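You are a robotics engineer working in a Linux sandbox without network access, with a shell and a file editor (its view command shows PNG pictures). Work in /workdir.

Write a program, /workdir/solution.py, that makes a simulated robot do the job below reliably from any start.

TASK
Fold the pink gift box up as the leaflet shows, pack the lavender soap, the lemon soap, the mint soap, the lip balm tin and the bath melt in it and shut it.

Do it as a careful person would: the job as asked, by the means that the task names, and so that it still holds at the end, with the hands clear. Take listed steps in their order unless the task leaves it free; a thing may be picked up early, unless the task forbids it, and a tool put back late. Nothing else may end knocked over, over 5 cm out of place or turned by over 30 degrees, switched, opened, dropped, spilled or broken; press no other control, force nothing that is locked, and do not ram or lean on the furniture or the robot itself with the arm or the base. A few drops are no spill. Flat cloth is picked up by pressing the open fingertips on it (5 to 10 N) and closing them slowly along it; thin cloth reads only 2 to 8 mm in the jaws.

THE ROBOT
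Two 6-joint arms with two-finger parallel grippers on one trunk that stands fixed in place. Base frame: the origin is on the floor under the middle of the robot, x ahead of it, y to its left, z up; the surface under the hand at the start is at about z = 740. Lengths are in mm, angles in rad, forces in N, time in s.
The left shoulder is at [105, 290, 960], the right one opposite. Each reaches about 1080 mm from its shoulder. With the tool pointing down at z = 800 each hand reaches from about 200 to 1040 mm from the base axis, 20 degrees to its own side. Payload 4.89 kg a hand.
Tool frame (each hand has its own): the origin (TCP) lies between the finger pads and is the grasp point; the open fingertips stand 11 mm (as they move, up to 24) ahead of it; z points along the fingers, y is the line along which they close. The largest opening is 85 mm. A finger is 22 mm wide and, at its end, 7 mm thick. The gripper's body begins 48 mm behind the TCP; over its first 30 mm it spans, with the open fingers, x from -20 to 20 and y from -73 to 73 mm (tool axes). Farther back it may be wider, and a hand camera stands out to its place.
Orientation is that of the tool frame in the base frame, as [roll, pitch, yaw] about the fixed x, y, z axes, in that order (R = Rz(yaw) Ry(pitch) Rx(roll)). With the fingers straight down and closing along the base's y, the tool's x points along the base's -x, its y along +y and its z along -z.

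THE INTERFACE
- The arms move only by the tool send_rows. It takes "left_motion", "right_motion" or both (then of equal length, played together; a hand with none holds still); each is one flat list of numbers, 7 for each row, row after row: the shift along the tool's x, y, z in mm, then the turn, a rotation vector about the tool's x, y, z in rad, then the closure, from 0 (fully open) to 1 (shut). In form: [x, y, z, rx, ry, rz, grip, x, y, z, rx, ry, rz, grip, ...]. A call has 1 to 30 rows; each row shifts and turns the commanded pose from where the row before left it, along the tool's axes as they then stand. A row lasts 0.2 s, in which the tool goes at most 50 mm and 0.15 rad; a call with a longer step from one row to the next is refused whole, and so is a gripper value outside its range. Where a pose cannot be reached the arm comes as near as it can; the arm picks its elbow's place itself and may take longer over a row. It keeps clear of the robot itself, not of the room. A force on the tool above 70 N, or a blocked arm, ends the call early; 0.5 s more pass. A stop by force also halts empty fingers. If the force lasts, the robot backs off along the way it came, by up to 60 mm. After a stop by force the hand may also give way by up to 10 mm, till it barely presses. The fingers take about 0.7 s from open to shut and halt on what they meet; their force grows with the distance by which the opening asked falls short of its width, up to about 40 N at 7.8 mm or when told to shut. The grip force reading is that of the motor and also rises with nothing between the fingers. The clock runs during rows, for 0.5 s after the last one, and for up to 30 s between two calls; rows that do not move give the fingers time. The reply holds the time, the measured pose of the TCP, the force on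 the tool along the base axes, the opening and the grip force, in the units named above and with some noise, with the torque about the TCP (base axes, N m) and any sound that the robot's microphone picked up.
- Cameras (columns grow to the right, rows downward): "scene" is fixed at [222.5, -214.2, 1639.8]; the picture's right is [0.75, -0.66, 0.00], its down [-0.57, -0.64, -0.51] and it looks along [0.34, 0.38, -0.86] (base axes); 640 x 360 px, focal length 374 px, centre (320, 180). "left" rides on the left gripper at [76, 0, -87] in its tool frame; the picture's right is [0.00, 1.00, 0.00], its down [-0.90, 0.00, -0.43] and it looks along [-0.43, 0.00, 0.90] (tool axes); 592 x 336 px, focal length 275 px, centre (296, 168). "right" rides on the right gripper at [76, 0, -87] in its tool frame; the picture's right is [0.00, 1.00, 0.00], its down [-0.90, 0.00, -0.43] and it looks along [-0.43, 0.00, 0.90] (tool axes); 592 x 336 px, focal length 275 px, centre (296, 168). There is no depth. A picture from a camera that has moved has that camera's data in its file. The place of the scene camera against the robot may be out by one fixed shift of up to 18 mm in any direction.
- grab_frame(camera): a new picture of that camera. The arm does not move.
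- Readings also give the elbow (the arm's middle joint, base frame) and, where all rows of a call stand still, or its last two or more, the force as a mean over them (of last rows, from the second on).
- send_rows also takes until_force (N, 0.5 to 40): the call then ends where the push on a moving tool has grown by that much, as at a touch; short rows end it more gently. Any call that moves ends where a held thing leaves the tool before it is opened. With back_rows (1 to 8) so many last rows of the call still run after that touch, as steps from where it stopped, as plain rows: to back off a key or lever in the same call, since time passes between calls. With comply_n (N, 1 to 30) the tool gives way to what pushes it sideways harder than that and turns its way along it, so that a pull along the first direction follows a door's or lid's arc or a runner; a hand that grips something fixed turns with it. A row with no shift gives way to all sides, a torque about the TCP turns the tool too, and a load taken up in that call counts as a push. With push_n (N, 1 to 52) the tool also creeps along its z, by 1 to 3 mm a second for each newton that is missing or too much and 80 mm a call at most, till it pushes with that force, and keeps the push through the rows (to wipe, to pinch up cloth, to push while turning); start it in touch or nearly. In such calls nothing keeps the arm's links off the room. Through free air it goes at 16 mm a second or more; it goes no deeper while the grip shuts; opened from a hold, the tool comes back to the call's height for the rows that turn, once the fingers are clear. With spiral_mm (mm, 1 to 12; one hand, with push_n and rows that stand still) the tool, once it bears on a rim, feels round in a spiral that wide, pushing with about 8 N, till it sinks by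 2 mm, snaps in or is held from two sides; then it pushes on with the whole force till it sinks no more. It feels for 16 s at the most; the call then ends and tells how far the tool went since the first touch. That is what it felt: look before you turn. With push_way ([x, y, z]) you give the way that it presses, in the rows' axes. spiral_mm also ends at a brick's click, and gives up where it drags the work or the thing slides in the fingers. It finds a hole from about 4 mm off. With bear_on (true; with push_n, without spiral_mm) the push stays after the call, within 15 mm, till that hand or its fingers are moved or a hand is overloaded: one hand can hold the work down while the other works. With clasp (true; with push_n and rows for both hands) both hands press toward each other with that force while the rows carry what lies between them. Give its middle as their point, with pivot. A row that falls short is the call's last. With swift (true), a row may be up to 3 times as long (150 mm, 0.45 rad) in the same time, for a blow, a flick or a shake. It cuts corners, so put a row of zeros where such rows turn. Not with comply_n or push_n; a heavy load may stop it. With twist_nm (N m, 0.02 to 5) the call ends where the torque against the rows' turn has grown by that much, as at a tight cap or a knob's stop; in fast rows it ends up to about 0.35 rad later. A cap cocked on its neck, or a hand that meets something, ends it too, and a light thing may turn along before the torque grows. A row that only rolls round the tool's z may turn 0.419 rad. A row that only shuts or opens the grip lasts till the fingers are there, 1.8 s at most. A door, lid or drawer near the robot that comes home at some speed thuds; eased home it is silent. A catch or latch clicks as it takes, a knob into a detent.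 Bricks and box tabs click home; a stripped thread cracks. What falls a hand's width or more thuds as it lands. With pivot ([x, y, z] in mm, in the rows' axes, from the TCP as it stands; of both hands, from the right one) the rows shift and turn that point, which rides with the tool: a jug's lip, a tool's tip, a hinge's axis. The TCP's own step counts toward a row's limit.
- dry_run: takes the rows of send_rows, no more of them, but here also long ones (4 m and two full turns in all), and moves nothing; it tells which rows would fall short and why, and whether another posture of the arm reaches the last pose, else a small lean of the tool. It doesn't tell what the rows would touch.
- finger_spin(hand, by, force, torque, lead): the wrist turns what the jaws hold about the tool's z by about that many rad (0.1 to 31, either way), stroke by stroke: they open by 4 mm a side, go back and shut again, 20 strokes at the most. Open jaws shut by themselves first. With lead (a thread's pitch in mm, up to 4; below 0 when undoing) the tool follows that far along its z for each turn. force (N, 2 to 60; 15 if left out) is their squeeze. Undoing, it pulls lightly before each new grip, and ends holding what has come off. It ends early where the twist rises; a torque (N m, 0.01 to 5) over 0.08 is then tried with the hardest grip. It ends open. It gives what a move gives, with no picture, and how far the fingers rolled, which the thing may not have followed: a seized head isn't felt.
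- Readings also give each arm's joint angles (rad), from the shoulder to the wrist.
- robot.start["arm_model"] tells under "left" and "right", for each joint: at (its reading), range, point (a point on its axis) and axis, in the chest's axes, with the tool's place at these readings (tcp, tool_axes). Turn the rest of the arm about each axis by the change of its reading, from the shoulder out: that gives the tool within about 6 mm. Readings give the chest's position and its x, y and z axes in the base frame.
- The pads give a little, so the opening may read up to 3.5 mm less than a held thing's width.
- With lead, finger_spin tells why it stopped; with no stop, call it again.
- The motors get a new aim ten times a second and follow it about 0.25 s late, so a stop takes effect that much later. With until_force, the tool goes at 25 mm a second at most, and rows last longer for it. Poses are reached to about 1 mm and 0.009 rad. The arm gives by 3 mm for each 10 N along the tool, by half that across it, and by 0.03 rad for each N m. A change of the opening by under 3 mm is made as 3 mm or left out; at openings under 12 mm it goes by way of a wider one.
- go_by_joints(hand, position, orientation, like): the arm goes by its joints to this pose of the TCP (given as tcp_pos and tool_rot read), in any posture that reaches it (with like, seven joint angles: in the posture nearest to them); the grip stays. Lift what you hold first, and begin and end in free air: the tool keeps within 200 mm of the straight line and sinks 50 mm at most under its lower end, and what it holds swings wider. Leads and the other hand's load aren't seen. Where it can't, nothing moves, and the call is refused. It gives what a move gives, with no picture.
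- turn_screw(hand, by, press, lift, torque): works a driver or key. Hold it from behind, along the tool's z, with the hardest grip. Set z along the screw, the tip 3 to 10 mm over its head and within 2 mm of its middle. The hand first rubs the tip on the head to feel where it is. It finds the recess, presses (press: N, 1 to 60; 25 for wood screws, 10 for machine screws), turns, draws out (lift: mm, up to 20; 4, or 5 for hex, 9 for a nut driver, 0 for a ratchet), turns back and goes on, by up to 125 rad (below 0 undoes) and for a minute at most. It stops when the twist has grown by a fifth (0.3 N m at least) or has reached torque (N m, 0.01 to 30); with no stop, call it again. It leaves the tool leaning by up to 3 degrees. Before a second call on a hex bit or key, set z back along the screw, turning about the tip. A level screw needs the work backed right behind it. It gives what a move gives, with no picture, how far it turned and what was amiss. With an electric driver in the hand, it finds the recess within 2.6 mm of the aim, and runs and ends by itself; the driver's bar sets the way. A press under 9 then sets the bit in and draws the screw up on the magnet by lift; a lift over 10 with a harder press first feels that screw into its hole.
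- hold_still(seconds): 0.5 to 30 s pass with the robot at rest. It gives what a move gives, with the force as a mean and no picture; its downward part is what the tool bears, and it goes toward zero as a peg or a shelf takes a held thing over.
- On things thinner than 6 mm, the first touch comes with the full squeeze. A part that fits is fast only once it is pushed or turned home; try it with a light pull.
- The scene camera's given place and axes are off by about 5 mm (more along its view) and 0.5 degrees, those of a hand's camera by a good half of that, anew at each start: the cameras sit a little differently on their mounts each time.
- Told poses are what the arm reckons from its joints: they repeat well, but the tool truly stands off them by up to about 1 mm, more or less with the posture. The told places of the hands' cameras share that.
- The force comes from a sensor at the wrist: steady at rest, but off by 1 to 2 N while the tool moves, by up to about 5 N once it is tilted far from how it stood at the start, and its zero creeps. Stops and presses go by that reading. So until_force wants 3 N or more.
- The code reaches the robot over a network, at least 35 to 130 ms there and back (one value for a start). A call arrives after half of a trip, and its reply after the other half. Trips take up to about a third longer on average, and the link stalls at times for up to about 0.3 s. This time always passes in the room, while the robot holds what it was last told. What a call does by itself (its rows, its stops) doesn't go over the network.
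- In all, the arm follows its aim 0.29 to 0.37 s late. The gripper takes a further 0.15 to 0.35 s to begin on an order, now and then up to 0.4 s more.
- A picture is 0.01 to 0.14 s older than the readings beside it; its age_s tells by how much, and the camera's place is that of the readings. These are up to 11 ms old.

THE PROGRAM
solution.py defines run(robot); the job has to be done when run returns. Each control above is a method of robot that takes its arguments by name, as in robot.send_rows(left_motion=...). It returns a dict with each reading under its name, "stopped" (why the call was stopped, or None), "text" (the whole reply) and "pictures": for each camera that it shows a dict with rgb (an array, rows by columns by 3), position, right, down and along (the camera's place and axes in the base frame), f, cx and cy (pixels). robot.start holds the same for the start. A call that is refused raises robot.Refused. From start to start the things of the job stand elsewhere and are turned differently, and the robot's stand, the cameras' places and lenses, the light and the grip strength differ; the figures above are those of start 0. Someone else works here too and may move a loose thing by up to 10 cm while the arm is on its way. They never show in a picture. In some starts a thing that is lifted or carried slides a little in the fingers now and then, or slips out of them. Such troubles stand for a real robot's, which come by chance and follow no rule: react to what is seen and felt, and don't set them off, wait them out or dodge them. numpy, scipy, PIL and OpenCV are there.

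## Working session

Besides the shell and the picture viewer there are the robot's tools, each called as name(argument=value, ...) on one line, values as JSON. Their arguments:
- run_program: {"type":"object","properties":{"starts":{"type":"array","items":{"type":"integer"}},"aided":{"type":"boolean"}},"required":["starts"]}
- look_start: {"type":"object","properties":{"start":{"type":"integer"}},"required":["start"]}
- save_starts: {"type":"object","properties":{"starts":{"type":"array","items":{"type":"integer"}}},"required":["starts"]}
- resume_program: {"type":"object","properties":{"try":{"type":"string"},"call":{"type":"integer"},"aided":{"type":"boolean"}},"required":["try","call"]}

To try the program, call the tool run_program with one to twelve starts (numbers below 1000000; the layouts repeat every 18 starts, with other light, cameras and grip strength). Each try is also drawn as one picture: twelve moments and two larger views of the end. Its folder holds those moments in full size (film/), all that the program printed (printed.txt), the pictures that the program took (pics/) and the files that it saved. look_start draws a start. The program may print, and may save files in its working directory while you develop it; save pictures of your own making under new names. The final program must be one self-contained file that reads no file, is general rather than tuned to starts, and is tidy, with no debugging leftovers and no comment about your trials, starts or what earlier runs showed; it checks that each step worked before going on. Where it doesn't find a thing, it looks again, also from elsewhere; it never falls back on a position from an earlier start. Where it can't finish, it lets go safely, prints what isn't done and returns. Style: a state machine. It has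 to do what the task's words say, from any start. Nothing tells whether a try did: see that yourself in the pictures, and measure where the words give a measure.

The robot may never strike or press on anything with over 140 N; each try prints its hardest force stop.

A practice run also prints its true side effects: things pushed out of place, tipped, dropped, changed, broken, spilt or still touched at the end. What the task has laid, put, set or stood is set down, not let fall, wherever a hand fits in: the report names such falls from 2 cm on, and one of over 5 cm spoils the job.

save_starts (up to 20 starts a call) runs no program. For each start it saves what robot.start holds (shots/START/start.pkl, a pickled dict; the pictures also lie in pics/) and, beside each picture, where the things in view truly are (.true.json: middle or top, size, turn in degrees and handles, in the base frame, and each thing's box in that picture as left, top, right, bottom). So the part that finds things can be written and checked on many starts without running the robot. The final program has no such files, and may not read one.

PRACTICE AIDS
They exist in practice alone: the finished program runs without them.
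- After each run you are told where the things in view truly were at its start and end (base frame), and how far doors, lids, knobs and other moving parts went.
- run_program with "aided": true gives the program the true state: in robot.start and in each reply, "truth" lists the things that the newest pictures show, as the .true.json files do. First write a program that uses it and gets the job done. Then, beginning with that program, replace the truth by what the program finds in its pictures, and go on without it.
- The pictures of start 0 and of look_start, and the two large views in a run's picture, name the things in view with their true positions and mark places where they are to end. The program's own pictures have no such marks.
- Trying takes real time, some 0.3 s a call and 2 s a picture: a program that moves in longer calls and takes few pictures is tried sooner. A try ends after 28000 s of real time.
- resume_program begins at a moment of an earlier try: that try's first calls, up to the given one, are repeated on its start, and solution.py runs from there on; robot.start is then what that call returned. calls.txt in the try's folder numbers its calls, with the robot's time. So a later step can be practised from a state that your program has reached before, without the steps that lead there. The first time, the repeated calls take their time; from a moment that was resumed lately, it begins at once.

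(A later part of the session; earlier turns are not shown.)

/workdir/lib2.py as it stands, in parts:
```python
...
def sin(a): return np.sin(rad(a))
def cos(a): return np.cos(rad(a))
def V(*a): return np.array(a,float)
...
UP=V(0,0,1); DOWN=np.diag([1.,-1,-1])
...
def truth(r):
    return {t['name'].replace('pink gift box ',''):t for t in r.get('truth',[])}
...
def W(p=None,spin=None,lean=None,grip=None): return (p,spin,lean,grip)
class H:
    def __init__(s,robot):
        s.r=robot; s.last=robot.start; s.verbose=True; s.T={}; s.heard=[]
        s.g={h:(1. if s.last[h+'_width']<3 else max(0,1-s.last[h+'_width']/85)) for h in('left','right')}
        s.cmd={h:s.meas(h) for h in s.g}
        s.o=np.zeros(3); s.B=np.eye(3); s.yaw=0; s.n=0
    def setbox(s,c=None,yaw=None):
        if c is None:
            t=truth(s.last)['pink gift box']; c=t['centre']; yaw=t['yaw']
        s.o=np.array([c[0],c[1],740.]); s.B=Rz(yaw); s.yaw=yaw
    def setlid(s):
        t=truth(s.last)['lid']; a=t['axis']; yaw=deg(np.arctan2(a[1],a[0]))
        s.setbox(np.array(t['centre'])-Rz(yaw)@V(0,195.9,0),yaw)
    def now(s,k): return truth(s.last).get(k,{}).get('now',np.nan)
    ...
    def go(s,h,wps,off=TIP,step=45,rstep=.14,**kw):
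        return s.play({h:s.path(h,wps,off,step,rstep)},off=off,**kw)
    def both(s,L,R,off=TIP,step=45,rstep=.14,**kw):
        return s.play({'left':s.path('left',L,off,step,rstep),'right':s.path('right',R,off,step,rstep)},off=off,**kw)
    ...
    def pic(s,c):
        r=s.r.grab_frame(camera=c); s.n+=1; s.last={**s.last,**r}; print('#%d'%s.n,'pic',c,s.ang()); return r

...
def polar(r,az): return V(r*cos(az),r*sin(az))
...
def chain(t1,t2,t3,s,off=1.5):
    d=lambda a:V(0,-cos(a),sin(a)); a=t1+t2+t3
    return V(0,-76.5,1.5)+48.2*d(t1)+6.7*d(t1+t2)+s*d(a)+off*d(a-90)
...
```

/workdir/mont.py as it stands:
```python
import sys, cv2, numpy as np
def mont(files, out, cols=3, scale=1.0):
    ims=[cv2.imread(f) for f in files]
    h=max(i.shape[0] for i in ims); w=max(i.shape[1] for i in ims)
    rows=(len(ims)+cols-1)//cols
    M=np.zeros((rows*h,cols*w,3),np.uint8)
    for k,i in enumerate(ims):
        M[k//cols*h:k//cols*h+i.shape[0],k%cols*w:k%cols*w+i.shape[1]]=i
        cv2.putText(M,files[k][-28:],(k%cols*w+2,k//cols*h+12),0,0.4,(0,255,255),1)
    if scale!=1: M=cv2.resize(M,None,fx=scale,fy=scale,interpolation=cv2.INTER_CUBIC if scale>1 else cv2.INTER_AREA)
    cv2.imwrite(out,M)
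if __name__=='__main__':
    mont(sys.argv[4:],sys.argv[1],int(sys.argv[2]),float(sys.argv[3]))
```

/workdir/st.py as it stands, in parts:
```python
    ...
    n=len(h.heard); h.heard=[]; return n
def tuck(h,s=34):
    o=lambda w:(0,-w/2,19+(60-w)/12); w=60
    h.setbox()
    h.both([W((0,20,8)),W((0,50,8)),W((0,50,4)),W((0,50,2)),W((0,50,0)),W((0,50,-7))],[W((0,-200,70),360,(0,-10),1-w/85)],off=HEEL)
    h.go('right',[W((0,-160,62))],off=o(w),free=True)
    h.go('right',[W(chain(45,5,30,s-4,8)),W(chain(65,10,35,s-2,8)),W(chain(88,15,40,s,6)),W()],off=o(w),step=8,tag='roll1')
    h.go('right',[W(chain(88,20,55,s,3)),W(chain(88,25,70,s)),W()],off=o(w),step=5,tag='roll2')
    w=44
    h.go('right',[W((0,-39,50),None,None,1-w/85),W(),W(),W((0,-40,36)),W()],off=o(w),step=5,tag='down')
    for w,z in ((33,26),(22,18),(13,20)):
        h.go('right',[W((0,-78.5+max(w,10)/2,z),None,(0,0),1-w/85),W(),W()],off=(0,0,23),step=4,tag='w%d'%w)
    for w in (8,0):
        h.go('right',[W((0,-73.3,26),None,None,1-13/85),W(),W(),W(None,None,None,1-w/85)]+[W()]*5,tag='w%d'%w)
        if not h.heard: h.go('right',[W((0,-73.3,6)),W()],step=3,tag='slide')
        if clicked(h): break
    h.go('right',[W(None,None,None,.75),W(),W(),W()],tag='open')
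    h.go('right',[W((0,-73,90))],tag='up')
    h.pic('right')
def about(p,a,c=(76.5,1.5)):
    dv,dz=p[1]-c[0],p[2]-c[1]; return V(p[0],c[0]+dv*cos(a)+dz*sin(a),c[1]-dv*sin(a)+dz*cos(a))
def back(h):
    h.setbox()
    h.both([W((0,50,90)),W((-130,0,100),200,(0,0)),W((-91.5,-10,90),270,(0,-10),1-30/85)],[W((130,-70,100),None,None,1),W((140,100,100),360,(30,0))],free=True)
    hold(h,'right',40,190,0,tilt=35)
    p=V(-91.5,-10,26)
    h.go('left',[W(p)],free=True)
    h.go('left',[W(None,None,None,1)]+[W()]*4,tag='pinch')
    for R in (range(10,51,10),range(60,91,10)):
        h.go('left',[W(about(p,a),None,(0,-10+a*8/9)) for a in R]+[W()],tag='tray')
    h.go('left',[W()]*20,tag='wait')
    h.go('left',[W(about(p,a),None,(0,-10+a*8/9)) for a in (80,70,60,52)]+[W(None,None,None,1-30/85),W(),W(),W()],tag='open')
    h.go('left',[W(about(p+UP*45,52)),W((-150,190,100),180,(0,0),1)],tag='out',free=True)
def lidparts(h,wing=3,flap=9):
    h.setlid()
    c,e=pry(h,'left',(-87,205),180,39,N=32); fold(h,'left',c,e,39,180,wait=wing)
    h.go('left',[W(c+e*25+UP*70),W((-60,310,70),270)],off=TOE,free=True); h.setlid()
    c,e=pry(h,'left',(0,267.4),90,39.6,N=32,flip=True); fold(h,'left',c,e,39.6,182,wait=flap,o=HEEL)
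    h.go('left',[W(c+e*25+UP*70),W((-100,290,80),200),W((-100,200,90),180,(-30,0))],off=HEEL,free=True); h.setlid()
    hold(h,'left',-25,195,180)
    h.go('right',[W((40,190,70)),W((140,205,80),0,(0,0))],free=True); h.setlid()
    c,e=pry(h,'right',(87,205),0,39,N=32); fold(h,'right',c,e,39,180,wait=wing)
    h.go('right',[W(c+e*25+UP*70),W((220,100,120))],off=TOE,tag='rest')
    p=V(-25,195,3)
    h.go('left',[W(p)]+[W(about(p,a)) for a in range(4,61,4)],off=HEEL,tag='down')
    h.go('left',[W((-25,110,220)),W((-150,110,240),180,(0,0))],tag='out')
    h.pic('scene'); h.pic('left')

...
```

View /workdir/v/a.png

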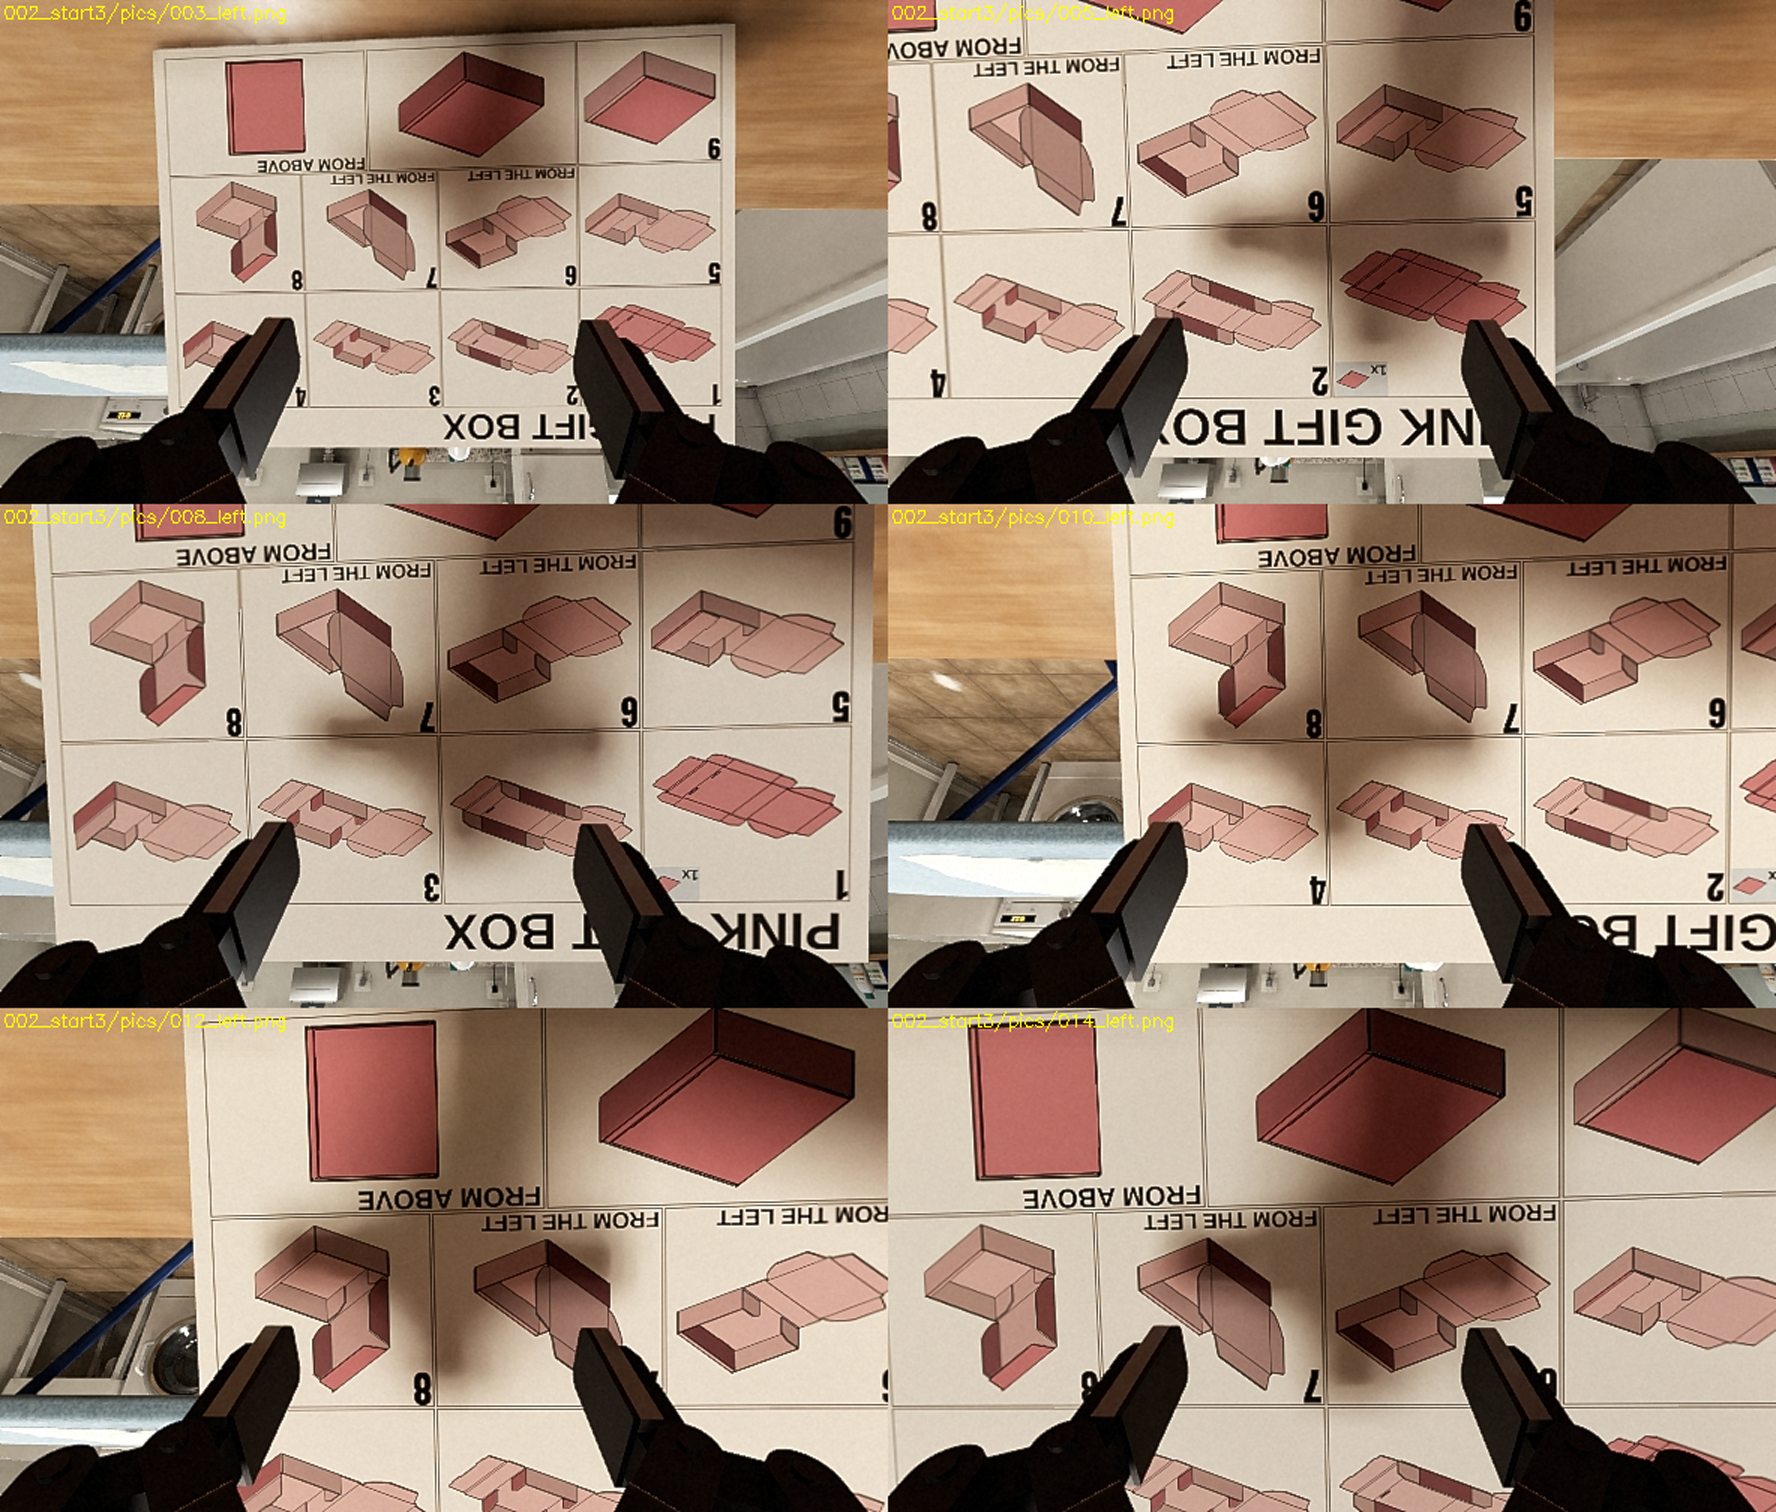

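```bash
cd /workdir; sed -n 42,48p runs/021_start2/calls.txt | cut -c1-160
python3 - <<'E'
s=open('st.py').read()
a=s.index('def tuck'); b=s.index('def about')
new='''def tuck(h,s=34,U=30):
    o=lambda w:(0,-w/2,19+(60-w)/12); w=60; X=V(U,0,0)
    h.setbox()
    h.both([W((0,20,8)),W((0,50,8)),W((0,50,4)),W((0,50,2)),W((0,50,0)),W((0,50,-7))],[W((U,-200,70),360,(0,-10),1-w/85)],off=HEEL)
    h.go('right',[W((U,-160,62))],off=o(w),free=True)
    h.go('right',[W(X+chain(45,5,30,s-4,8)),W(X+chain(65,10,35,s-2,8)),W(X+chain(88,15,40,s,6)),W(X+chain(88,20,55,s,3)),W(X+chain(88,25,70,s)),W()],off=o(w),step=7,tag='roll2')
    w=44
    h.go('right',[W((U,-39,50),None,None,1-w/85),W(),W(),W((U,-40,36)),W()],off=o(w),step=5,tag='down')
    for w,z in ((33,26),(22,18),(13,20)):
        h.go('right',[W((U,-78.5+max(w,10)/2,z),None,(0,0),1-w/85),W(),W()],off=(0,0,23),step=4,tag='w%d'%w)
    h.go('left',[W((0,50,90)),W((-45,-20,90),180,(-35,0)),W((-45,-72,75))],off=HEEL,free=True,tag='over')
    h.go('right',[W((U,-73.3,22),None,None,1-8/85)]+[W()]*4,tag='w8')
    h.go('left',[W((-45,-72,58))],off=HEEL,step=6)
    for z in (50,46,42,38):
        h.go('left',[W((-45,-72,z))],off=HEEL,step=2,tag='press')
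        if h.heard: break
    if not h.heard: h.go('right',[W(None,None,None,1)]+[W()]*4,tag='w0')
    h.go('right',[W(None,None,None,.75),W(),W(),W()],tag='open')
    h.go('left',[W((-45,-72,75)),W((-100,-20,100))],off=HEEL,tag='off',free=True)
    h.go('right',[W((U,-73,90))],tag='up',free=True)
    h.pic('right')
'''
s=s[:a]+new+s[b:]
s=s.replace("h.both([W((0,50,90)),W((-130,0,100),200,(0,0))","h.both([W((-130,0,100),200,(0,0))")
open('st.py','w').write(s)
s=open('lib2.py').read()
s=s.replace("        s.o=np.zeros(3); s.B","        for h in s.g:\n            F=np.array(s.last[h+'_ft_force'])\n            if np.linalg.norm(F)>6: s.cmd[h]=(s.cmd[h][0]-F/V(4,4,3),s.cmd[h][1])\n        s.o=np.zeros(3); s.B")
open('lib2.py','w').write(s)
E
cat > e6.py <<'E'
ITEMS={'lavender soap':dict(centre=[491,-245,753],yaw=95),'lemon soap':dict(centre=[484,-163,753],yaw=95),'mint soap':dict(centre=[427,-251,753],yaw=95),'lip balm tin':dict(centre=[418,-168,753],yaw=95),'bath melt':dict(centre=[360,-217,753],yaw=95)}
def main(h):
    tuck(h)
    if h.now('front wall')<85 or h.now('inner wall')<70: return
    back(h)
    lidparts(h)
E
cat lib2.py st.py e6.py > solution.py
```

```text
42 113.3 s send_rows
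43 115.7 s send_rows
44 117.3 s send_rows
45 121.0 s send_rows
46 122.0 s send_rows
47 126.2 s send_rows
48 128.6 s send_rows
```

resume_program(try="021_start2", call=44, aided=true)

```text
start 2: the program ran to its end; ended at 270 s after 55 calls; force stops 1, the hardest at 85 N; side effects: gift box lid is still touched; picture: runs/022_start2/film.png
truly, at the start (base frame, mm): pink gift box middle [477.0, 178.0, 741.0], turned -69.0 degrees; pink gift box inside top [479.0, 178.0, 743.0], turned -69.0 degrees; lemon soap middle [484.0, -163.0, 753.0], turned 95.0 degrees; lip balm tin middle [418.0, -168.0, 753.0], turned 95.0 degrees; pink gift box lid middle [660.0, 249.0, 741.0], turned to 0.0 degrees (shut 90.0, open 0.0); pink gift box back wall middle [571.0, 214.0, 741.0], turned to -0.0 degrees (shut 90.0, open 0.0); pink gift box right lid wing middle [701.0, 152.0, 741.0], turned to 0.0 degrees (shut 90.0, open 0.0); pink gift box left lid wing middle [624.0, 348.0, 741.0], turned to 0.0 degrees (shut 90.0, open 0.0); pink gift box lid flap middle [745.0, 282.0, 741.0], turned to 0.0 degrees (shut 90.0, open 0.0); pink gift box right back ear middle [613.0, 107.0, 741.0], turned to 0.0 degrees (shut 90.0, open 0.0); pink gift box left back ear middle [528.0, 322.0, 741.0], turned to 0.0 degrees (shut 90.0, open 0.0); yellow towel middle [624.0, -524.0, 765.0], its own corners [[664.0, -465.0, 747.0], [724.0, -597.0, 757.0], [620.0, -567.0, 813.0], [540.0, -465.0, 747.0]], 30% lying open; small towel tub middle [650.0, -525.0, 762.0], turned -90.0 degrees; gift box leaflet middle [914.0, 160.0, 873.0], turned -93.0 degrees; pink gift box right side middle [519.0, 70.0, 741.0], turned to 0.0 degrees (shut 90.0, open 0.0); pink gift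 box left side middle [435.0, 285.0, 741.0], turned to 0.0 degrees (shut 90.0, open 0.0)
truly, at the end (base frame, mm): pink gift box middle [498.0, 180.0, 789.0], turned -68.0 degrees; lavender soap middle [491.0, -245.0, 753.0], turned 95.0 degrees; lemon soap middle [484.0, -163.0, 753.0], turned 95.0 degrees; mint soap middle [427.0, -251.0, 753.0], turned 95.0 degrees; lip balm tin middle [418.0, -168.0, 753.0], turned 95.0 degrees; bath melt middle [360.0, -217.0, 753.0], turned 95.0 degrees; pink gift box lid middle [665.0, 246.0, 741.0], turned to 0.0 degrees (shut 90.0, open 0.0); pink gift box left lid wing middle [637.0, 325.0, 760.0], turned to 98.3 degrees (shut 90.0, open 0.0); pink gift box lid flap middle [727.0, 270.0, 761.0], turned to 103.1 degrees (shut 90.0, open 0.0); pink gift box back wall middle [576.0, 211.0, 741.0], turned to 38.3 degrees (shut 90.0, open 0.0); pink gift box left back ear middle [543.0, 267.0, 761.0], turned to 86.1 degrees (shut 90.0, open 0.0); pink gift box right lid wing middle [699.0, 168.0, 760.0], turned to 98.4 degrees (shut 90.0, open 0.0); pink gift box right back ear middle [591.0, 146.0, 762.0], turned to 86.7 degrees (shut 90.0, open 0.0); pink gift box right side middle [546.0, 100.0, 808.0], turned to 88.8 degrees (shut 90.0, open 0.0); pink gift box left side middle [478.0, 270.0, 808.0], turned to 90.2 degrees (shut 90.0, open 0.0); pink gift box wall top middle [472.0, 169.0, 873.0], turned to 80.5 degrees (shut 90.0, open 0.0)
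truly, parts that move: pink gift box lid turns from 90 (shut) to 0 (open) degrees: 0 at the start, 0 to 0.4 on the way, 0 at the end; pink gift box back wall turns from 90 (shut) to 0 (open) degrees: -0 at the start, -0.2 to 88.3 on the way, 38.3 at the end; pink gift box right lid wing turns from 90 (shut) to 0 (open) degrees: 0 at the start, 0 to 172 on the way, 98.4 at the end; pink gift box left lid wing turns from 90 (shut) to 0 (open) degrees: 0 at the start, 0 to 172 on the way, 98.3 at the end; pink gift box lid flap turns from 90 (shut) to 0 (open) degrees: 0 at the start, 0 to 172 on the way, 103.1 at the end; pink gift box right back ear turns from 90 (shut) to 0 (open) degrees: 0 at the start, -74.8 to 161.1 on the way, 86.7 at the end; pink gift box left back ear turns from 90 (shut) to 0 (open) degrees: 0 at the start, -75 to 162.4 on the way, 86.1 at the end; pink gift box right side turns from 90 (shut) to 0 (open) degrees: 0 at the start, 0 to 159.8 on the way, 88.8 at the end
```

```bash
cd /workdir; d=$(ls -d runs/* | tail -1); echo $d; cat $d/log.txt | cut -c1-220
```

```text
runs/022_start2
#3 128s roll2 r (29.5 -40.6 57.2) F(0.4 -0.5 4.5) O(-2 -5 33) w61.2/1 wt=14 iw=73 fw=91 rfe=91 lbe=85 rbe=88 lfe=91 ls=85 rs=85  B480,177,741/-69/0
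#4 130s down r (29.6 -39.0 37.4) F(-0.0 0.5 4.0) O(-2 -5 33) w44.9/1 wt=11 iw=108
#5 132s w33 r (29.1 -61.6 27.5) F(-1.5 0.3 3.8) O(-1 -4 33) w33.1/1 iw=123  B481,177,741/-69/0
#6 134s w22 r (29.4 -66.2 21.0) F(0.4 0.0 8.5) O(-1 -5 33) w23.9/9 iw=126 wt=26 rs=86 ls=86
#7 137s w13 r (29.4 -70.3 20.7) F(-0.7 2.8 2.5) O(-1 -5 34) w16.1/11 wt=42 iw=124
#8 141s over l (-45.6 -75.3 74.4) F(-1.0 0.8 0.7) O(0 0 3) wt=46 rs=87 ls=87  B480,177,742/-69/0
#9 143s w8 r (29.6 -72.3 21.3) F(0.2 0.7 -0.4) O(-1 1 1) w10.8/10 wt=54 iw=122  B481,177,743/-69/0
#11 146s press l (-45.4 -72.1 53.8) F(-1.3 -1.5 10.0) O(1 1 -4) wt=57 iw=121  B482,176,742/-69/0
#12 148s press l (-45.0 -72.0 53.2) F(-1.2 -2.4 21.9) O(2 0 -6) wt=60 iw=119  B482,177,742/-69/0
#13 149s press l (-44.9 -70.7 51.0) F(-1.5 -0.4 27.0) O(2 1 -6) wt=80 iw=100 ls=89 rs=89 heard: click, click
#14 151s open r (29.7 -72.5 21.9) F(0.2 0.5 0.2) O(-1 1 26) w21.2/0 iw=98 rfe=90
#15 152s off l (-99.6 -20.1 100.7) F(-1.1 0.2 -0.2) O(0 1 0) fw=90 lfe=90  B481,177,742/-69/0
#16 153s up r (29.3 -71.9 90.1) F(-0.2 0.2 0.0) O(-1 0 -0) w21.2/0 
#17 pic right 
#21 163s hold r (40.7 189.8 2.1) F(-0.3 -4.4 34.9) O(-1 0 -0)  B482,177,742/-69/0
#23 167s pinch l (-91.5 -12.2 26.2) F(0.4 -2.7 0.0) O(-1 -4 35) 
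#24 170s tray l (-92.2 36.6 83.8) F(-2.2 -8.8 6.7) O(-1 -2 34) ls=90 lbe=87 bw=48  B505,187,798/-69/48
#25 172s tray l (-91.8 100.3 90.0) F(-1.1 -0.3 11.9) O(-1 -3 35) rbe=89 lbe=90 bw=88  B551,204,818/-69/88
#26 177s wait l (-91.8 100.3 90.0) F(-1.2 -0.4 11.8) O(-1 -4 35) 
#27 181s open l (-91.5 43.8 83.6) F(0.4 1.0 1.2) O(-1 -4 35) w29.9/0 lbe=86 rbe=87 bw=39  B498,184,789/-69/39
#28 186s out l (-150.1 191.9 97.3) F(-0.0 -0.3 0.5) O(-1 -4 35) 
#30 190s edge l (-126.8 205.6 -0.2) F(-10.2 1.5 3.6) O(-1 -3 35) 
#31 194s pry l (-115.4 206.0 24.3) F(-25.6 -2.0 13.7) O(6 -3 34) llw=38  B499,181,789/-69/38
#32 196s rel l (-134.7 204.7 5.9) F(0.2 -0.2 0.5) O(6 -4 35) llw=16
#33 203s A180 l (-59.9 205.9 5.8) F(-0.1 -0.9 8.2) O(6 -4 35) llw=172
#34 204s rel l (-102.9 205.3 23.6) F(0.4 0.3 0.2) O(6 -4 35) llw=98
#37 212s edge l (-0.3 306.8 -0.1) F(-0.4 6.9 2.4) O(5 -4 35) 
#38 217s pry l (-1.8 294.1 27.7) F(-4.7 17.5 11.3) O(5 -8 36) lf=44  B498,179,789/-69/38
#39 218s rel l (-0.2 315.0 5.9) F(-0.1 0.0 0.4) O(5 -8 36) lf=19
#41 232s A182 l (0.3 239.9 6.0) F(-0.3 -0.3 7.7) O(5 -7 35) lf=172
#42 234s rel l (-0.1 282.7 25.4) F(-0.1 -0.4 0.3) O(5 -7 36) lf=103
#46 243s hold l (-25.2 195.1 1.9) F(-1.7 -4.8 42.4) O(4 -5 34) 
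#49 250s edge r (126.8 205.1 -0.1) F(8.5 -2.3 3.3) O(-2 -6 44) 
#50 254s pry r (112.1 205.9 24.4) F(10.5 0.6 6.2) O(-2 -6 44) rlw=52  B498,180,789/-68/38
#51 256s rel r (134.8 204.7 5.8) F(-0.2 0.3 0.5) O(-3 -6 45) rlw=25
#52 263s A180 r (60.2 204.8 6.1) F(-0.4 -0.1 5.5) O(-2 -6 44) rlw=172
#53 265s rel r (102.9 204.8 24.8) F(-0.4 0.3 0.2) O(-3 -6 44) rlw=98
#54 268s rest r (220.4 100.0 120.2) F(-0.1 0.3 0.1) O(-2 -6 45) 
#55 270s down l (-25.9 195.3 2.4) F(-2.0 -3.3 8.0) O(0 0 0)  stops so far: 1, the hardest at 85 N stopped in row 7 (left hand): the force on the tool passed its limit at 85 N (the readings are from after the stop); the c
RuntimeError: stopped in row 7 (left hand): the force on the tool passed its limit at 85 N (the readings are from after the stop); the commanded pose 
```

```bash
cd /workdir; ls runs | tail -3; tail -8 runs/022_start2/calls.txt; wc -l runs/022_start2/calls.txt
```

```text
021_start20
021_start38
022_start2
92 247.6 s send_rows
93 249.8 s send_rows
94 254.4 s send_rows
95 256.3 s send_rows
96 263.1 s send_rows
97 265.0 s send_rows
98 267.9 s send_rows
99 269.8 s send_rows
99 runs/022_start2/calls.txt
```

View /workdir/runs/022_start2/film.png

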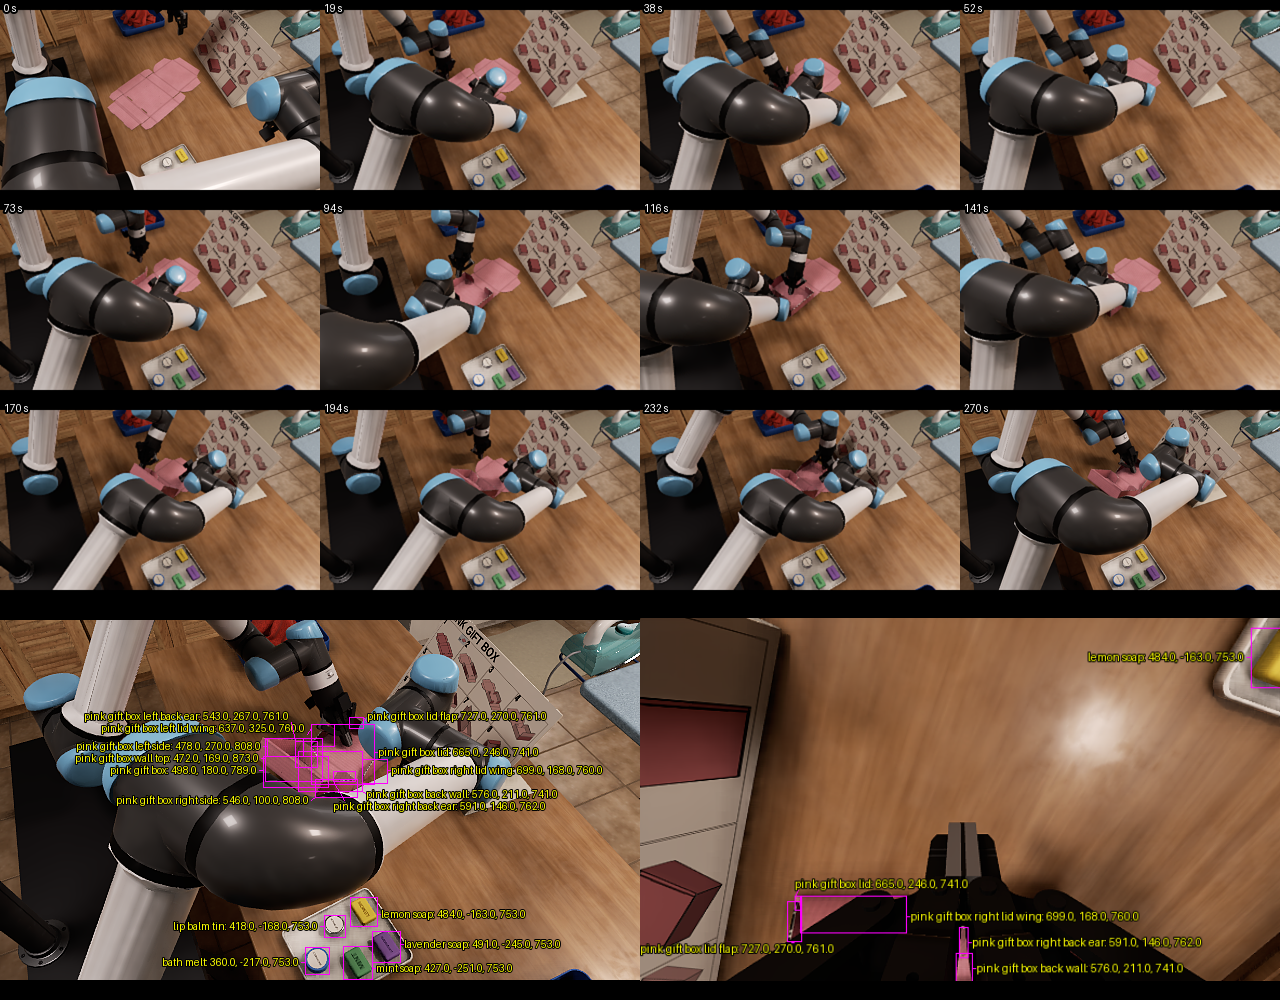

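```bash
cd /workdir; python3 - <<'E'
s=open('st.py').read()
a=s.index("    p=V(-25,195,3)")
s=s[:a]+'''def down(h):
    h.setlid()
    p=V(-25,195,3)
    h.go('left',[W(p),W(p+UP*4),W()],off=HEEL,free=True,tag='lift')
    h.go('left',[W(about(p,-a)) for a in range(6,43,6)]+[W((-25,140,190))],off=HEEL,tag='down')
    p=V(-45,-73,52)
    h.go('left',[W((-45,-10,190),180,(-35,0)),W(about(p,48))],off=HEEL,free=True)
    h.go('left',[W(about(p,a)) for a in (44,40,35,30,25,20,15,10,6,3,1.5,0)]+[W(p-UP*2),W()],off=HEEL,tag='flat')
    h.go('left',[W(p+UP*20),W(),W(),W()],off=HEEL,tag='test',step=4)
    h.go('left',[W(p-UP*2),W()],off=HEEL,tag='flat',step=3)
def pack(h):
    h.go('right',[W((300,-50,200),300,(0,0),.4)],free=True); h.pic('right'); h.pic('scene')
    box=truth(h.last)['pink gift box']
    for name,w,(u,v),spin in (('lavender soap',34,(0,36),270),('lemon soap',34,(49,21),360),('mint soap',34,(-49,21),360),('lip balm tin',40,(33,-26),270),('bath melt',44,(-33,-26),270)):
        t=ITEMS[name]; h.setbox(box['centre'],box['yaw'])
        p=h.B.T@(V(*t['centre'])-h.o); sp=(t['yaw']-h.yaw-180)%180+180
        o=(0,0,21)
        h.go('right',[W((p[0],p[1],80),sp,(0,0),1-(w+11)/85),W((p[0],p[1],35))],off=o,free=True)
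        h.go('right',[W((p[0],p[1],11)),W(None,None,None,1-(w-5)/85),W(),W(),W()],off=o,step=13,tag=name)
        h.go('right',[W((p[0],p[1],80)),W((u,v,80),spin),W((u,v,18)),W((u,v,14)),W((u,v,12)),W((u,v,10)),W()],off=o,tag='put')
        h.go('right',[W(None,None,None,1-(w+5)/85),W(),W(),W(),W((u,v,30)),W((u,v,80))],off=o,tag='rel')
        if name=='lavender soap': h.go('left',[W((-45,-73,90)),W((-200,0,160),180,(0,0))],off=HEEL,free=True,tag='away')
    h.go('right',[W((0,0,170))]); h.pic('right')
def lidpt(b,l,s,off=1.5):
    a=b+l; return V(0,76.5+48*cos(b)+s*cos(a)+off*sin(a),1.5+48*sin(b)+s*sin(a)-off*cos(a))
def shut(h):
    h.setbox(); b=h.now('back wall')
    e=lidpt(b,0,143)
    h.both([W((-120,e[1]+25,230),270,(0,0),1),W((-20,e[1]+25,200)),W((-20,e[1]+20,e[2]-22))],[W((70,-74,100),330,polar(35,-30),1),W((70,-74,58))],off=HEEL,free=True)
    h.go('right',[W((70,-74,48)),W()],off=HEEL,step=2,tag='hold')
    U=V(-20,0,0)
    h.go('left',[W(lidpt(x,3,143)+U-UP*22) for x in np.linspace(b,88,8)]+[W()],off=HEEL,tag='b88')
    h.go('left',[W(lidpt(89,l,121)+U) for l in range(10,43,8)]+[W()],off=HEEL,tag='l42')
    h.go('right',[W((70,-74,60)),W((170,-150,90))],off=HEEL,tag='leave',free=True)
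    for L in ((50,56,62),(66,70),(73,76),(79,82),(85,88),(90,91),(92,93)):
        h.go('left',[W(lidpt(89,l,121)+U) for l in L]+[W()],off=HEEL,tag='l%d'%L[-1])
    h.go('left',[W()]*10,tag='wait')
    h.go('left',[W((-20,-40,70)),W()],step=4,off=HEEL,tag='lift')
    h.go('left',[W((-20,-40,130)),W((-200,0,200))],off=HEEL,tag='off')
    h.go('right',[W((100,-150,200),450,(0,0))]+[W()]*10,tag='end'); h.pic('right')
'''
open('st.py','w').write(s)
s=open('e6.py').read()
open('e6.py','w').write(s[:s.index('def main')]+'def main(h):\n    down(h); pack(h); shut(h)\n')
E
cat lib2.py st.py e6.py > solution.py; python3 -c "import ast;ast.parse(open('solution.py').read())"
```

```text
(no output)
```

resume_program(try="022_start2", call=98, aided=true)

```text
start 2: the program ran to its end; ended at 393 s after 49 calls; force stops 0; side effects: none; picture: runs/023_start2/film.png
truly, at the start (base frame, mm): pink gift box middle [477.0, 178.0, 741.0], turned -69.0 degrees; pink gift box inside top [479.0, 178.0, 743.0], turned -69.0 degrees; lemon soap middle [484.0, -163.0, 753.0], turned 95.0 degrees; lip balm tin middle [418.0, -168.0, 753.0], turned 95.0 degrees; pink gift box lid middle [660.0, 249.0, 741.0], turned to 0.0 degrees (shut 90.0, open 0.0); pink gift box back wall middle [571.0, 214.0, 741.0], turned to -0.0 degrees (shut 90.0, open 0.0); pink gift box right lid wing middle [701.0, 152.0, 741.0], turned to 0.0 degrees (shut 90.0, open 0.0); pink gift box left lid wing middle [624.0, 348.0, 741.0], turned to 0.0 degrees (shut 90.0, open 0.0); pink gift box lid flap middle [745.0, 282.0, 741.0], turned to 0.0 degrees (shut 90.0, open 0.0); pink gift box right back ear middle [613.0, 107.0, 741.0], turned to 0.0 degrees (shut 90.0, open 0.0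); pink gift box left back ear middle [528.0, 322.0, 741.0], turned to 0.0 degrees (shut 90.0, open 0.0); yellow towel middle [624.0, -524.0, 765.0], its own corners [[664.0, -465.0, 747.0], [724.0, -597.0, 757.0], [620.0, -567.0, 813.0], [540.0, -465.0, 747.0]], 30% lying open; small towel tub middle [650.0, -525.0, 762.0], turned -90.0 degrees; gift box leaflet middle [914.0, 160.0, 873.0], turned -93.0 degrees; pink gift box right side middle [519.0, 70.0, 741.0], turned to 0.0 degrees (shut 90.0, open 0.0); pink gift box left side middle [435.0, 285.0, 741.0], turned to 0.0 degrees (shut 90.0, open 0.0)
truly, at the end (base frame, mm): pink gift box middle [480.0, 172.0, 741.0], turned -68.0 degrees; lavender soap middle [513.0, 186.0, 752.0], turned 22.0 degrees; pink gift box inside top [481.0, 173.0, 743.0], turned -68.0 degrees; lemon soap middle [518.0, 135.0, 752.0], turned 113.0 degrees; mint soap middle [480.0, 227.0, 752.0], turned 112.0 degrees; lip balm tin middle [468.0, 132.0, 752.0], turned 22.0 degrees; bath melt middle [442.0, 194.0, 752.0], turned 18.0 degrees; pink gift box lid flap middle [534.0, 195.0, 910.0], turned to 102.8 degrees (shut 90.0, open 0.0); pink gift box wall top middle [411.0, 145.0, 790.0], turned to 80.4 degrees (shut 90.0, open 0.0); pink gift box left side middle [445.0, 257.0, 766.0], turned to 90.2 degrees (shut 90.0, open 0.0); pink gift box front wall middle [408.0, 144.0, 766.0], turned to 89.5 degrees (shut 90.0, open 0.0); pink gift box inner wall middle [415.0, 146.0, 767.0], turned to 98.6 degrees (shut 90.0, open 0.0); pink gift box lid middle [565.0, 207.0, 849.0], turned to 51.9 degrees (shut 90.0, open 0.0); pink gift box right side middle [514.0, 87.0, 766.0], turned to 89.1 degrees (shut 90.0, open 0.0); pink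 gift box left back ear middle [525.0, 260.0, 765.0], turned to 87.2 degrees (shut 90.0, open 0.0); pink gift box left front ear middle [388.0, 203.0, 765.0], turned to 89.6 degrees (shut 90.0, open 0.0)
truly, parts that move: pink gift box lid turns from 90 (shut) to 0 (open) degrees: 0 at the start, 0 to 89.4 on the way, 51.9 at the end; pink gift box back wall turns from 90 (shut) to 0 (open) degrees: -0 at the start, -0 to 90.5 on the way, 87 at the end; pink gift box right lid wing turns from 90 (shut) to 0 (open) degrees: 0 at the start, 0 to 172 on the way, 98.4 at the end; pink gift box left lid wing turns from 90 (shut) to 0 (open) degrees: 0 at the start, 0 to 172 on the way, 98.2 at the end; pink gift box lid flap turns from 90 (shut) to 0 (open) degrees: 0 at the start, 0 to 172 on the way, 102.8 at the end; pink gift box right back ear turns from 90 (shut) to 0 (open) degrees: 0 at the start, 0 to 90.1 on the way, 90.1 at the end; pink gift box left back ear turns from 90 (shut) to 0 (open) degrees: 0 at the start, 0 to 90 on the way, 87.2 at the end; pink gift box right side turns from 90 (shut) to 0 (open) degrees: 0 at the start, 0 to 89.1 on the way, 89.1 at the end
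```

```bash
cd /workdir; d=$(ls -d runs/* | tail -1); echo $d; cat $d/log.txt | cut -c1-220
```

```text
runs/023_start2
#1 270s lift l (-25.5 191.3 4.3) F(-0.8 0.9 0.8) O(0 0 -0) llw=98 lf=103 bw=38 lbe=86 rlw=98 rbe=87 rs=89 ls=90  B498,180,789/-68/38
#2 273s down l (-23.8 141.1 190.7) F(-0.6 0.1 0.2) O(0 0 0) wt=80 iw=99 fw=90 lfe=90 rfe=90
#4 279s flat l (-46.6 -74.0 51.5) F(-0.6 0.2 4.2) O(-0 0 0)  B481,173,741/-68/0
#5 281s test l (-46.2 -73.9 72.8) F(-0.3 0.0 0.6) O(-0 0 0) 
#6 284s flat l (-46.6 -74.0 51.5) F(-1.7 -1.0 6.3) O(0 0 0) 
#8 pic right bw=40
#9 pic scene 
#11 293s lavender soap r (391.6 -146.8 10.4) F(-0.0 0.2 0.7) O(-1 -0 6) w34.0/18 
#12 297s put r (-0.1 36.1 10.4) F(0.3 0.6 -0.1) O(-1 -0 6) w34.0/18 
#13 300s rel r (0.2 35.9 79.9) F(0.1 0.2 -0.4) O(-1 -1 6) w39.1/0 
#14 302s away l (-200.1 -0.7 161.4) F(0.3 -0.0 0.2) O(-0 0 -0) 
#16 308s lemon soap r (312.6 -123.0 10.8) F(0.4 0.2 0.1) O(-0 0 1) w34.0/19 
#17 312s put r (48.6 21.2 12.2) F(0.2 -0.5 4.4) O(-0 0 0) w34.0/19 
#18 315s rel r (48.7 20.9 79.9) F(0.3 0.1 -0.1) O(-0 0 0) w39.1/0 
#20 320s mint soap r (372.8 -208.8 11.2) F(-0.1 0.1 0.2) O(-0 1 0) w34.0/18 
#21 325s put r (-49.5 21.2 10.5) F(0.1 -0.0 0.2) O(0 0 0) w34.0/18 
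#22 327s rel r (-49.5 20.8 79.8) F(-0.1 0.1 -0.5) O(0 0 0) w39.1/0 
#24 333s lip balm tin r (292.5 -185.9 10.8) F(-0.1 0.0 0.0) O(-0 -0 0) w39.1/17 
#25 338s put r (32.8 -25.6 9.8) F(-0.1 0.3 0.2) O(-0 0 0) w39.1/18 
#26 340s rel r (33.1 -26.3 79.9) F(0.0 0.0 -0.1) O(-0 0 0) w45.3/0 
#28 346s bath melt r (315.5 -258.5 13.3) F(-1.4 -2.4 10.4) O(-0 0 1) w42.8/19 
#29 351s put r (-33.9 -26.0 14.6) F(0.7 -2.3 10.9) O(-0 0 1) w42.8/19 
#30 354s rel r (-33.5 -26.1 79.7) F(0.1 0.3 -0.5) O(-0 0 1) w48.8/0 
#32 pic right 
#34 362s hold r (69.7 -73.5 51.3) F(0.0 -1.0 9.4) O(-0 0 1) 
#35 364s b88 l (-19.4 78.0 173.2) F(-0.1 1.0 0.5) O(0 -1 9) ld=6 rbe=89
#36 366s l42 l (-19.5 -0.3 145.4) F(0.2 2.5 1.1) O(0 -1 9) ld=39  B481,173,742/-68/0
#37 368s leave r (169.6 -149.9 89.3) F(-0.1 0.2 0.4) O(-0 2 1) bw=90 lbe=90  B480,173,741/-68/0
#38 370s l62 l (-19.6 -27.7 113.6) F(-0.3 1.5 1.4) O(-0 0 0) ld=58  B480,172,741/-68/0
#39 371s l70 l (-19.8 -34.8 98.7) F(-0.5 0.3 1.9) O(-0 0 1) ld=66
#40 372s l76 l (-20.4 -38.9 86.5) F(0.0 0.9 2.5) O(-0 0 0) ld=72
#41 374s l82 l (-19.7 -42.5 74.0) F(0.1 1.3 1.3) O(-0 0 0) ld=78
#42 375s l88 l (-20.1 -43.7 61.9) F(-0.2 -0.3 2.0) O(-0 0 0) ld=84
#43 377s l91 l (-20.3 -44.0 55.4) F(-0.1 0.2 1.9) O(-0 0 0) ld=87
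#44 378s l93 l (-20.2 -44.2 51.2) F(-0.7 -0.1 1.8) O(-0 0 0) ld=89
#45 381s wait l (-20.2 -33.2 50.9) F(-0.6 -0.1 1.8) O(-0 1 0) 
#46 383s lift l (-20.0 -40.0 74.1) F(-0.3 0.9 0.5) O(0 1 0) ld=82 bw=87
#47 385s off l (-198.9 0.7 205.2) F(-0.1 0.6 0.6) O(-0 0 0) ld=52
#48 392s end r (100.5 -149.9 200.8) F(0.1 0.5 -0.3) O(-0 0 1) lbe=87
#49 pic right 
```

```bash
cd /workdir; ls runs/023_start2/pics; tail -18 runs/023_start2/calls.txt | tr '\n' ';'; python3 mont.py v/a.png 2 1.3 $(ls runs/023_start2/pics/*.png | grep -v 000_)
```

```text
140_right.json
140_right.png
141_scene.json
141_scene.png
167_right.json
167_right.png
186_right.json
186_right.png
130 355.2 s grab_frame;131 359.6 s send_rows;132 361.6 s send_rows;133 364.3 s send_rows;134 366.3 s send_rows;135 367.9 s send_rows;136 369.6 s send_rows;137 371.0 s send_rows;138 372.4 s send_rows;139 373.9 s send_rows;140 375.4 s send_rows;141 376.8 s send_rows;142 378.2 s send_rows;143 381.0 s send_rows;144 383.2 s send_rows;145 385.4 s send_rows;146 392.3 s send_rows;147 392.4 s grab_frame;
```

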